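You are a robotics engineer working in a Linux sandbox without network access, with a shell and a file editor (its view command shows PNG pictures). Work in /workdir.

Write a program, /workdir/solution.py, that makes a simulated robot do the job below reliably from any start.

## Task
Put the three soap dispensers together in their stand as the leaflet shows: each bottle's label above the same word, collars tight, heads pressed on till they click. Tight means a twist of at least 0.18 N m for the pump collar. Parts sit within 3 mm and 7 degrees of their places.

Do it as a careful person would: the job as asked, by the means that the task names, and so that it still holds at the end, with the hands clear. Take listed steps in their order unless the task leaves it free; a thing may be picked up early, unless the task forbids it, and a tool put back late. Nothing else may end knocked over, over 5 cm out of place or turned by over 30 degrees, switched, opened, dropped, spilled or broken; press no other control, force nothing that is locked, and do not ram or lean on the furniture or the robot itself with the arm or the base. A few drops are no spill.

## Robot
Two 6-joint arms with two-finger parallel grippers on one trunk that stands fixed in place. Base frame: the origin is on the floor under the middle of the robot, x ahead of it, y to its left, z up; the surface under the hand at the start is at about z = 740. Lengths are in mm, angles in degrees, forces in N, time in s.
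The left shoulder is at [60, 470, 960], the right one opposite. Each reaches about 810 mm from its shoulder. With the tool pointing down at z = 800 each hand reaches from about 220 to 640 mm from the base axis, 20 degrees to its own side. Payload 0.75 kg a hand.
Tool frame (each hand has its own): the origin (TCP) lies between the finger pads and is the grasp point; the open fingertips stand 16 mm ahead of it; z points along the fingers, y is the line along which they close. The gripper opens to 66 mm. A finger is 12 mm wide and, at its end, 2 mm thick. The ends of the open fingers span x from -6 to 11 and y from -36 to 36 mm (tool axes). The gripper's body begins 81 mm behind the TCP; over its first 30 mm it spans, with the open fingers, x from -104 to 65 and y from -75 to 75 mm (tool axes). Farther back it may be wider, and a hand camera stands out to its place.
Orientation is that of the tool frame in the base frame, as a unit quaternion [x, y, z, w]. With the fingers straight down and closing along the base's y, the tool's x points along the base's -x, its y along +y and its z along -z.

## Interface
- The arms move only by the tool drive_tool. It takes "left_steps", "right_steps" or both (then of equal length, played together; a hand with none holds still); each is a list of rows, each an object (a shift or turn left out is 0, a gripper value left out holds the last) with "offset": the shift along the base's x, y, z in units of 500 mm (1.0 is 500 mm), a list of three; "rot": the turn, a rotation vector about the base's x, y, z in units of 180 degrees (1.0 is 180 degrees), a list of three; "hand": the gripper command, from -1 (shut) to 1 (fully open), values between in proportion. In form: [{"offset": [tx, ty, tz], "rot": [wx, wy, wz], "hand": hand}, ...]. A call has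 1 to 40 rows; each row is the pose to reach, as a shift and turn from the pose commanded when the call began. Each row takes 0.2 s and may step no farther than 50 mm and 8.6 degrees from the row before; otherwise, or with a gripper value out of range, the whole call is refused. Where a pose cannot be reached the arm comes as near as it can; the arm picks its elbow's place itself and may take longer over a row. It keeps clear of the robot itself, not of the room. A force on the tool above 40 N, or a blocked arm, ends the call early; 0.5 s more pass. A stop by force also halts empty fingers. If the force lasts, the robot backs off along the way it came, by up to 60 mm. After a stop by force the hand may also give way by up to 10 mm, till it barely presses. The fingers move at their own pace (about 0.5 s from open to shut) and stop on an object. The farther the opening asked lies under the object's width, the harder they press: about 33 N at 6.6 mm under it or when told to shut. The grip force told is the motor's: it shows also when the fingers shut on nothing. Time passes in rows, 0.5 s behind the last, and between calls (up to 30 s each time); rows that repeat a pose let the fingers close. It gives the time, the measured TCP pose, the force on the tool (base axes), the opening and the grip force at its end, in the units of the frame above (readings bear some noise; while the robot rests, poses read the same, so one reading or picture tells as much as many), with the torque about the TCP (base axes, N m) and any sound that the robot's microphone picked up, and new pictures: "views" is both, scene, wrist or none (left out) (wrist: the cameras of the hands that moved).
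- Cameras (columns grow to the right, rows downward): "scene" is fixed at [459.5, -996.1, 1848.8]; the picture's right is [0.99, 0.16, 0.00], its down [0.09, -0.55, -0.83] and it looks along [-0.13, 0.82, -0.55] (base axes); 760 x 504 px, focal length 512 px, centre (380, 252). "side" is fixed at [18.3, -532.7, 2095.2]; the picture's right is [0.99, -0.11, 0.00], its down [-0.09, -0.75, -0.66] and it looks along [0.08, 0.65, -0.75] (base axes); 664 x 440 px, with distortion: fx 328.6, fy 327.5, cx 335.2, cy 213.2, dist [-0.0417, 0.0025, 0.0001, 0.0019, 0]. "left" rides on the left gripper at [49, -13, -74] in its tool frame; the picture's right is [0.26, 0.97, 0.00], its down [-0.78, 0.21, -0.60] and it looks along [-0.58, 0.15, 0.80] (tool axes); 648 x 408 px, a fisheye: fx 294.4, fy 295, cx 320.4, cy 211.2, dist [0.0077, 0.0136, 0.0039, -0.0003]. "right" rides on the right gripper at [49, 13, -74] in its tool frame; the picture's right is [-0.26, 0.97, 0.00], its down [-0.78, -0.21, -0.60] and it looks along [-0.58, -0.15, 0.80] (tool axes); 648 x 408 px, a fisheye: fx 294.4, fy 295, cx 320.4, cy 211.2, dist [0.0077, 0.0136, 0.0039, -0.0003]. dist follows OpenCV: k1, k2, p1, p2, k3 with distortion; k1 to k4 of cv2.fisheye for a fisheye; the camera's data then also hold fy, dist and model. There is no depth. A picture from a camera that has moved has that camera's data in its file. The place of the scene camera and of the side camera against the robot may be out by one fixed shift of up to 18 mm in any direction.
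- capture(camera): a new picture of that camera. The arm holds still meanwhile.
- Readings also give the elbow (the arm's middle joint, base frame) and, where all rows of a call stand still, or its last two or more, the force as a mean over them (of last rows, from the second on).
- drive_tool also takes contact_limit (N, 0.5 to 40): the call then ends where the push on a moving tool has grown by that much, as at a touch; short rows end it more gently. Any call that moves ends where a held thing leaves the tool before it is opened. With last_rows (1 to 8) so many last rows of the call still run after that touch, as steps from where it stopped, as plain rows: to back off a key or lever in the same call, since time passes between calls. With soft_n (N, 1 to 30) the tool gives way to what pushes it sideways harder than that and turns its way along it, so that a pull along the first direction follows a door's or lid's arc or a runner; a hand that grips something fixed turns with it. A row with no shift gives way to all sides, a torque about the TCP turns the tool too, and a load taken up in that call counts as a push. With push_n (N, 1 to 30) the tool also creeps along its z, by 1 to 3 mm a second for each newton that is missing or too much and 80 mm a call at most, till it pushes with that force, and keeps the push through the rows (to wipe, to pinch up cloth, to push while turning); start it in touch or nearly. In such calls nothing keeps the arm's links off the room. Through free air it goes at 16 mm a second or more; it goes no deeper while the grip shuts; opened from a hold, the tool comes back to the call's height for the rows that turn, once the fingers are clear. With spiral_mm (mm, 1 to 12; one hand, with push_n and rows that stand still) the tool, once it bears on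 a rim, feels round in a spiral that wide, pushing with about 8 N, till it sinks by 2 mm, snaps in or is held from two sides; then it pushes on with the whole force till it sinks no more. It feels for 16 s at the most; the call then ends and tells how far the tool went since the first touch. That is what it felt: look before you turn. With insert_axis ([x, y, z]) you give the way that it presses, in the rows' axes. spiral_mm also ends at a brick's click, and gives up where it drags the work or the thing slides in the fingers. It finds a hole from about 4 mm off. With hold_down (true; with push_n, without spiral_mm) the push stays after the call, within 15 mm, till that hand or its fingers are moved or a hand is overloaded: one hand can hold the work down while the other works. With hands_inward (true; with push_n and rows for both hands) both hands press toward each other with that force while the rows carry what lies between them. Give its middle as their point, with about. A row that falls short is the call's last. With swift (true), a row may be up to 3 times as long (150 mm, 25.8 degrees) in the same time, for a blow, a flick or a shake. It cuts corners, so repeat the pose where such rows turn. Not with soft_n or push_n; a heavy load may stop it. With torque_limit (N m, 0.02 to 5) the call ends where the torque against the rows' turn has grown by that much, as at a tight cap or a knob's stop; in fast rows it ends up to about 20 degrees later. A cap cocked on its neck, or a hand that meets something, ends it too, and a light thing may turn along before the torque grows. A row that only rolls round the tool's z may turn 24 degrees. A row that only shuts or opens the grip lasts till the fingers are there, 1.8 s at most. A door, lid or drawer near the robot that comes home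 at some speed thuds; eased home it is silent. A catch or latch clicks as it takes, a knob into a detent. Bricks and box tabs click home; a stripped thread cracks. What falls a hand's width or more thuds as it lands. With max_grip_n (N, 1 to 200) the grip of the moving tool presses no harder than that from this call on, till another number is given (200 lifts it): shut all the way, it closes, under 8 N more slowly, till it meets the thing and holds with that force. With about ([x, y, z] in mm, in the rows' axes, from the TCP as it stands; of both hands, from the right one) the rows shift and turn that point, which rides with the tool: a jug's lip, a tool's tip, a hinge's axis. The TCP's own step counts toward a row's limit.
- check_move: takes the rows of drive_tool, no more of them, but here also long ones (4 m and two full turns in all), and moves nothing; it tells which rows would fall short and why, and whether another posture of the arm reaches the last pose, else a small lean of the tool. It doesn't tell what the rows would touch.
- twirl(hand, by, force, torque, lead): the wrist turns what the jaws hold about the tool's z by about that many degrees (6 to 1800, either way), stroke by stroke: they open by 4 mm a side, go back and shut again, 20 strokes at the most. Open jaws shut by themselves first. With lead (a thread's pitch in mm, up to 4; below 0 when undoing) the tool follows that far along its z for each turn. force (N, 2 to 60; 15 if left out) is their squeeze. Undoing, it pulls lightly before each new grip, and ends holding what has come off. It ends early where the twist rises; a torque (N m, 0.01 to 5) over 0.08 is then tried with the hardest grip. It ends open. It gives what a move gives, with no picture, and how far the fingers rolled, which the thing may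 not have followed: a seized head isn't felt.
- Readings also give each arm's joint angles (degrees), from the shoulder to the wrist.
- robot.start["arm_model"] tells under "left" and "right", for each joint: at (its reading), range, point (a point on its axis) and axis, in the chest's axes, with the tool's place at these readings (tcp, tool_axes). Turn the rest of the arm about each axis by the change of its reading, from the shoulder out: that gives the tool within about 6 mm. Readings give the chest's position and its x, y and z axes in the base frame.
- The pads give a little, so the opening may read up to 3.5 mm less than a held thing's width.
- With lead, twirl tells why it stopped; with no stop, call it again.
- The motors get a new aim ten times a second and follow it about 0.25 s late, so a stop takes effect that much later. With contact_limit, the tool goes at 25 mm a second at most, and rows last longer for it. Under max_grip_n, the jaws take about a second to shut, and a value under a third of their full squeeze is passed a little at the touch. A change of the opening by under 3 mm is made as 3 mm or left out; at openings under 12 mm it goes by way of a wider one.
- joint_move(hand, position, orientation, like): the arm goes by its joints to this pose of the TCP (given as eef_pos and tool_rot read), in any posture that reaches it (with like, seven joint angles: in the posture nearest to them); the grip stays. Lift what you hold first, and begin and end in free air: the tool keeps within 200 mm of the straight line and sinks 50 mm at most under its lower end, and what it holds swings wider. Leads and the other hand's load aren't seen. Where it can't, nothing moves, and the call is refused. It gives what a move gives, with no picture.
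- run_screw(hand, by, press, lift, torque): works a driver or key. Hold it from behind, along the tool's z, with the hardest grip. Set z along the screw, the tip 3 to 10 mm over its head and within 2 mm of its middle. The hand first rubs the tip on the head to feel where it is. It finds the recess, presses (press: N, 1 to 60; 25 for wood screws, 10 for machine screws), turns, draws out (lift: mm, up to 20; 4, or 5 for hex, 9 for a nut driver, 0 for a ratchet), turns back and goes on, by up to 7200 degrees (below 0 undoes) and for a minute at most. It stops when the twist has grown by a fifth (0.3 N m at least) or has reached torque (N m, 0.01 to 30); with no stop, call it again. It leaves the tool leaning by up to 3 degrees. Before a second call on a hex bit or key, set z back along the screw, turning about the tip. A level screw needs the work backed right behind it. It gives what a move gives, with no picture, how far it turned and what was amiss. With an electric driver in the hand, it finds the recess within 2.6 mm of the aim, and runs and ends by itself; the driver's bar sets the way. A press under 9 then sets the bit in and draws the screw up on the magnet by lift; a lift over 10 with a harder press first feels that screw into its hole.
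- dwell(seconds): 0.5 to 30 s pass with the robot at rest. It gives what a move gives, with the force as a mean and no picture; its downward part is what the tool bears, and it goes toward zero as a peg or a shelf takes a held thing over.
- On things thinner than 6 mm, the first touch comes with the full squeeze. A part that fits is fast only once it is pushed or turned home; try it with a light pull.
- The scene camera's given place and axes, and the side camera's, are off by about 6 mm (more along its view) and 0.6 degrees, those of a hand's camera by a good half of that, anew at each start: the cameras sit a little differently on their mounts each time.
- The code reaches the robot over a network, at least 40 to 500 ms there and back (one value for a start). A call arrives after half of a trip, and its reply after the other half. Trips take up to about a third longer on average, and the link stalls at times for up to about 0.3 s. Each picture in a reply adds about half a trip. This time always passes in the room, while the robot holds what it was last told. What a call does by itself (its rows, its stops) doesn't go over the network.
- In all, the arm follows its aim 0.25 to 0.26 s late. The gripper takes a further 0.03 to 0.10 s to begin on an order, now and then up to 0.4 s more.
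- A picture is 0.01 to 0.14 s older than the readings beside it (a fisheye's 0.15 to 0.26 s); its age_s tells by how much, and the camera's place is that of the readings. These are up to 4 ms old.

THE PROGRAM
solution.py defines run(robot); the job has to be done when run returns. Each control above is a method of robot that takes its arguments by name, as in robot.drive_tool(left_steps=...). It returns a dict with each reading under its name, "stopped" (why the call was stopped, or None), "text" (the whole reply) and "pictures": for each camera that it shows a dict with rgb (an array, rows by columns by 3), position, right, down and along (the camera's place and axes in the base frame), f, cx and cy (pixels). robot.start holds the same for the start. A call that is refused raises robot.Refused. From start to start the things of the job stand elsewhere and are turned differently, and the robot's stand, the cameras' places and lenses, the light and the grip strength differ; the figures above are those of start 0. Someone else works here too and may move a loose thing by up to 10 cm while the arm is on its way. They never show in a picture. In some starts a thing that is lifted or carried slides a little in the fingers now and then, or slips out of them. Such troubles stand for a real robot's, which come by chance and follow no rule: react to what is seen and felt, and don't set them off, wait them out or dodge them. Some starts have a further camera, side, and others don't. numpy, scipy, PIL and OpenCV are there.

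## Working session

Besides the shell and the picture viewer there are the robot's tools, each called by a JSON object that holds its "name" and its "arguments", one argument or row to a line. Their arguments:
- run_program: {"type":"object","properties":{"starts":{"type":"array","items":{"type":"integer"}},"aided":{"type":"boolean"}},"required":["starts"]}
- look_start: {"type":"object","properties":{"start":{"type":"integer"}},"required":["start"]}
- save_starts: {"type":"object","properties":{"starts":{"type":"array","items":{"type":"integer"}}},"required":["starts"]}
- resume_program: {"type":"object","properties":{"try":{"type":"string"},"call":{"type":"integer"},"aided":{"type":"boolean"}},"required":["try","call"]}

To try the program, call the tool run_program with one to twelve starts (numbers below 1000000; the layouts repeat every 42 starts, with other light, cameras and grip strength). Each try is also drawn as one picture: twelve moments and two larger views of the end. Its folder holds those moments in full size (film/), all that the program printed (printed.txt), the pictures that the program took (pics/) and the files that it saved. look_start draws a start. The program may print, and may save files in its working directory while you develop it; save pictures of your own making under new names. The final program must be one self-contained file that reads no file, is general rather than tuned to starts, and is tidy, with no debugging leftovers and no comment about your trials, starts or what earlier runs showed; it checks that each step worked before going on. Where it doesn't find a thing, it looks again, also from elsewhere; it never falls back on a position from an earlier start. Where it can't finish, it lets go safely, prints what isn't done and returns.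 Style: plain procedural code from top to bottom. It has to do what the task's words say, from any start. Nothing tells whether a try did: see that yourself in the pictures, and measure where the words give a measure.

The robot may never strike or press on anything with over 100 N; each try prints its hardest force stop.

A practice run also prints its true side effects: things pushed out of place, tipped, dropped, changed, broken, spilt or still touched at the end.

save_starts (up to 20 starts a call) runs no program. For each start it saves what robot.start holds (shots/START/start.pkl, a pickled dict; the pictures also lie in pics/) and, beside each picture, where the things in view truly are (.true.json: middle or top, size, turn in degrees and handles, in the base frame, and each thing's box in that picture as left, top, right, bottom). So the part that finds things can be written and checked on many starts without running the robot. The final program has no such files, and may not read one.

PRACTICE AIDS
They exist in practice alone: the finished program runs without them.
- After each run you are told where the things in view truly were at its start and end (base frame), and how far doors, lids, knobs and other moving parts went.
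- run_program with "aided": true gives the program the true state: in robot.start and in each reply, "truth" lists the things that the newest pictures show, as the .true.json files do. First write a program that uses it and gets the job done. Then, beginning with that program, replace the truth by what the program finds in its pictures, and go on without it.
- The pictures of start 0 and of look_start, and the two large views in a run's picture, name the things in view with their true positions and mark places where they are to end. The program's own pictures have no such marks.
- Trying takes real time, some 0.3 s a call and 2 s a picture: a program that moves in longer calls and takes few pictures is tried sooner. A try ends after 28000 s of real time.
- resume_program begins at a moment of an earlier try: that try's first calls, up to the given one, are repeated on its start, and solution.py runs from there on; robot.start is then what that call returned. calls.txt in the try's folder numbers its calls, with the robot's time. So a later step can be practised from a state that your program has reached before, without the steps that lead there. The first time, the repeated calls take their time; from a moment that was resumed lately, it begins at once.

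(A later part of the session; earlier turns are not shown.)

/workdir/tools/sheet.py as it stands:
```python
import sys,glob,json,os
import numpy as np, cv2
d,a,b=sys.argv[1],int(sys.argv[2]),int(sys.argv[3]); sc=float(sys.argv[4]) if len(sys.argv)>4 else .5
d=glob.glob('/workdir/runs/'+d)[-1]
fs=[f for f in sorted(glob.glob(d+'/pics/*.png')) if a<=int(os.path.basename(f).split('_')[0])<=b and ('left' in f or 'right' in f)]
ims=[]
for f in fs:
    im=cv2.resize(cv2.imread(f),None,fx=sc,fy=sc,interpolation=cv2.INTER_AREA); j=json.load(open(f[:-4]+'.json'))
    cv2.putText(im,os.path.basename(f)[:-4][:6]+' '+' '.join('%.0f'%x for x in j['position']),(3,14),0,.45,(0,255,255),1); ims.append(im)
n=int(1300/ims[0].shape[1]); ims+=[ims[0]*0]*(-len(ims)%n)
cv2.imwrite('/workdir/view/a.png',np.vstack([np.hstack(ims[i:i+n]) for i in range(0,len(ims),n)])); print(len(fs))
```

View /workdir/runs/033_start1455/film.png

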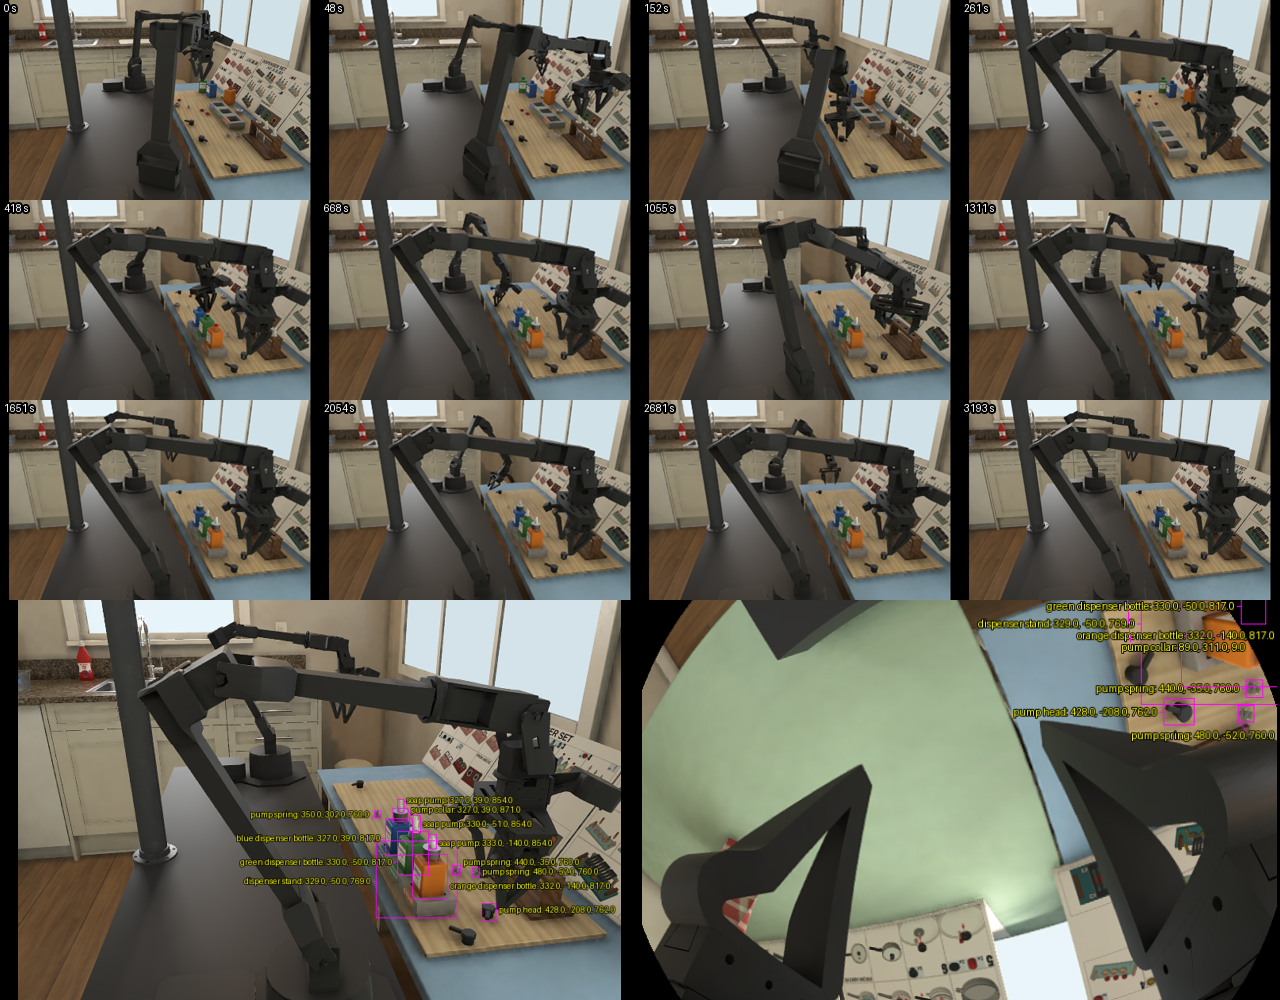

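```bash
cd /workdir; python tools/sheet.py 033_start1450 64 133 0.4; cp view/a.png view/b.png; python tools/sheet.py 033_start1465 395 453 0.5; sed -n 55,125p runs/033_start1450/calls.txt | awk '{print $1,$2}' | paste -s | cut -c1-900
```

```text
22
14
55 259.9	56 261.7	57 263.8	58 265.9	59 268.0	60 270.1	61 272.2	62 274.5	63 277.0	64 279.5	65 281.0	66 283.5	67 287.6	68 292.5	69 294.8	70 301.0	71 303.3	72 304.4	73 306.4	74 313.1	75 316.6	76 318.4	77 319.7	78 320.8	79 323.4	80 324.9	81 326.8	82 333.6	83 336.0	84 338.0	85 344.1	86 346.3	87 347.6	88 348.7	89 349.7	90 350.8	91 353.1	92 354.6	93 356.5	94 363.6	95 365.9	96 367.9	97 370.3	98 371.5	99 372.8	100 374.7	101 377.1	102 383.6	103 387.6	104 395.4	105 400.7	106 434.0	107 436.5	108 438.2	109 446.2	110 449.9	111 451.2	112 453.1	113 461.6	114 463.8	115 465.6	116 473.4	117 475.8	118 477.1	119 478.2	120 479.2	121 480.4	122 481.5	123 483.8	124 485.3	125 487.0
```

View /workdir/view/b.png

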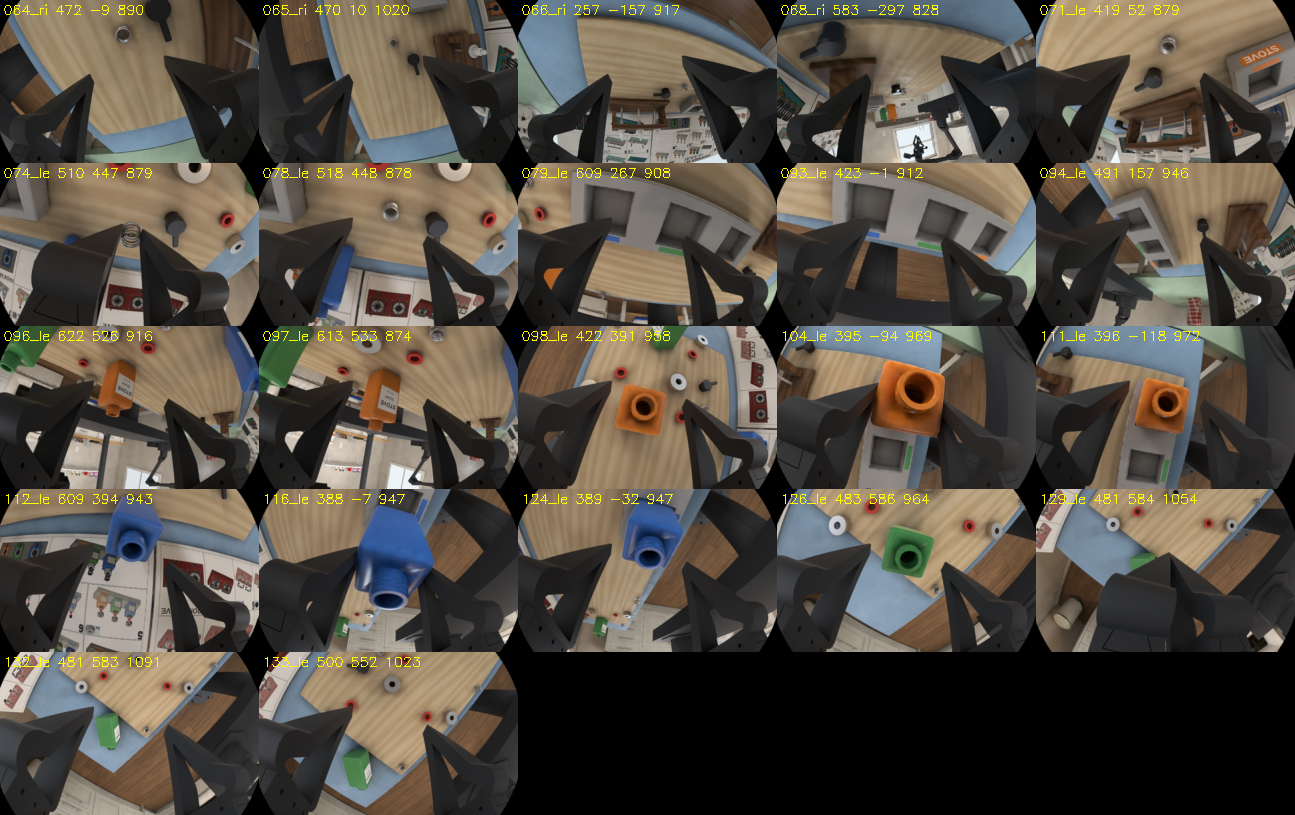

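View /workdir/view/a.png

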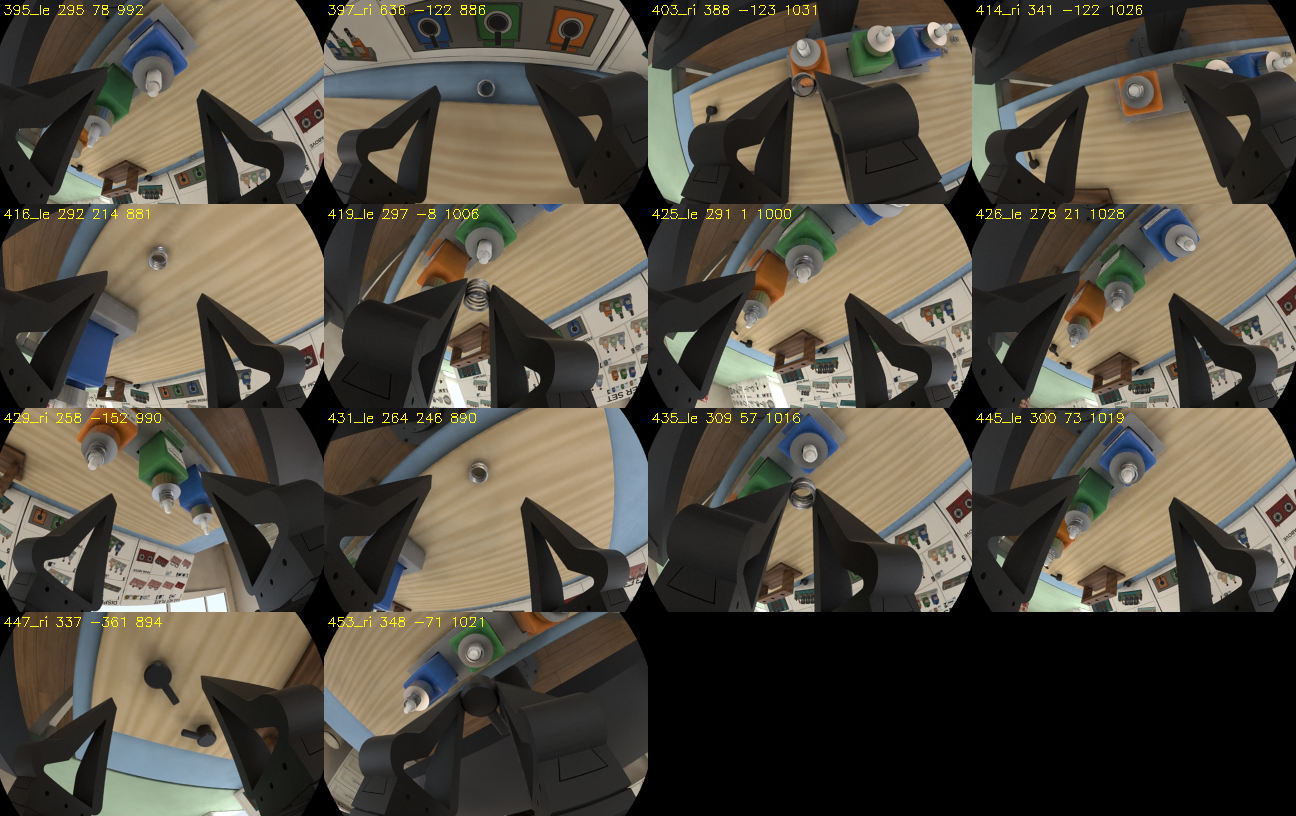

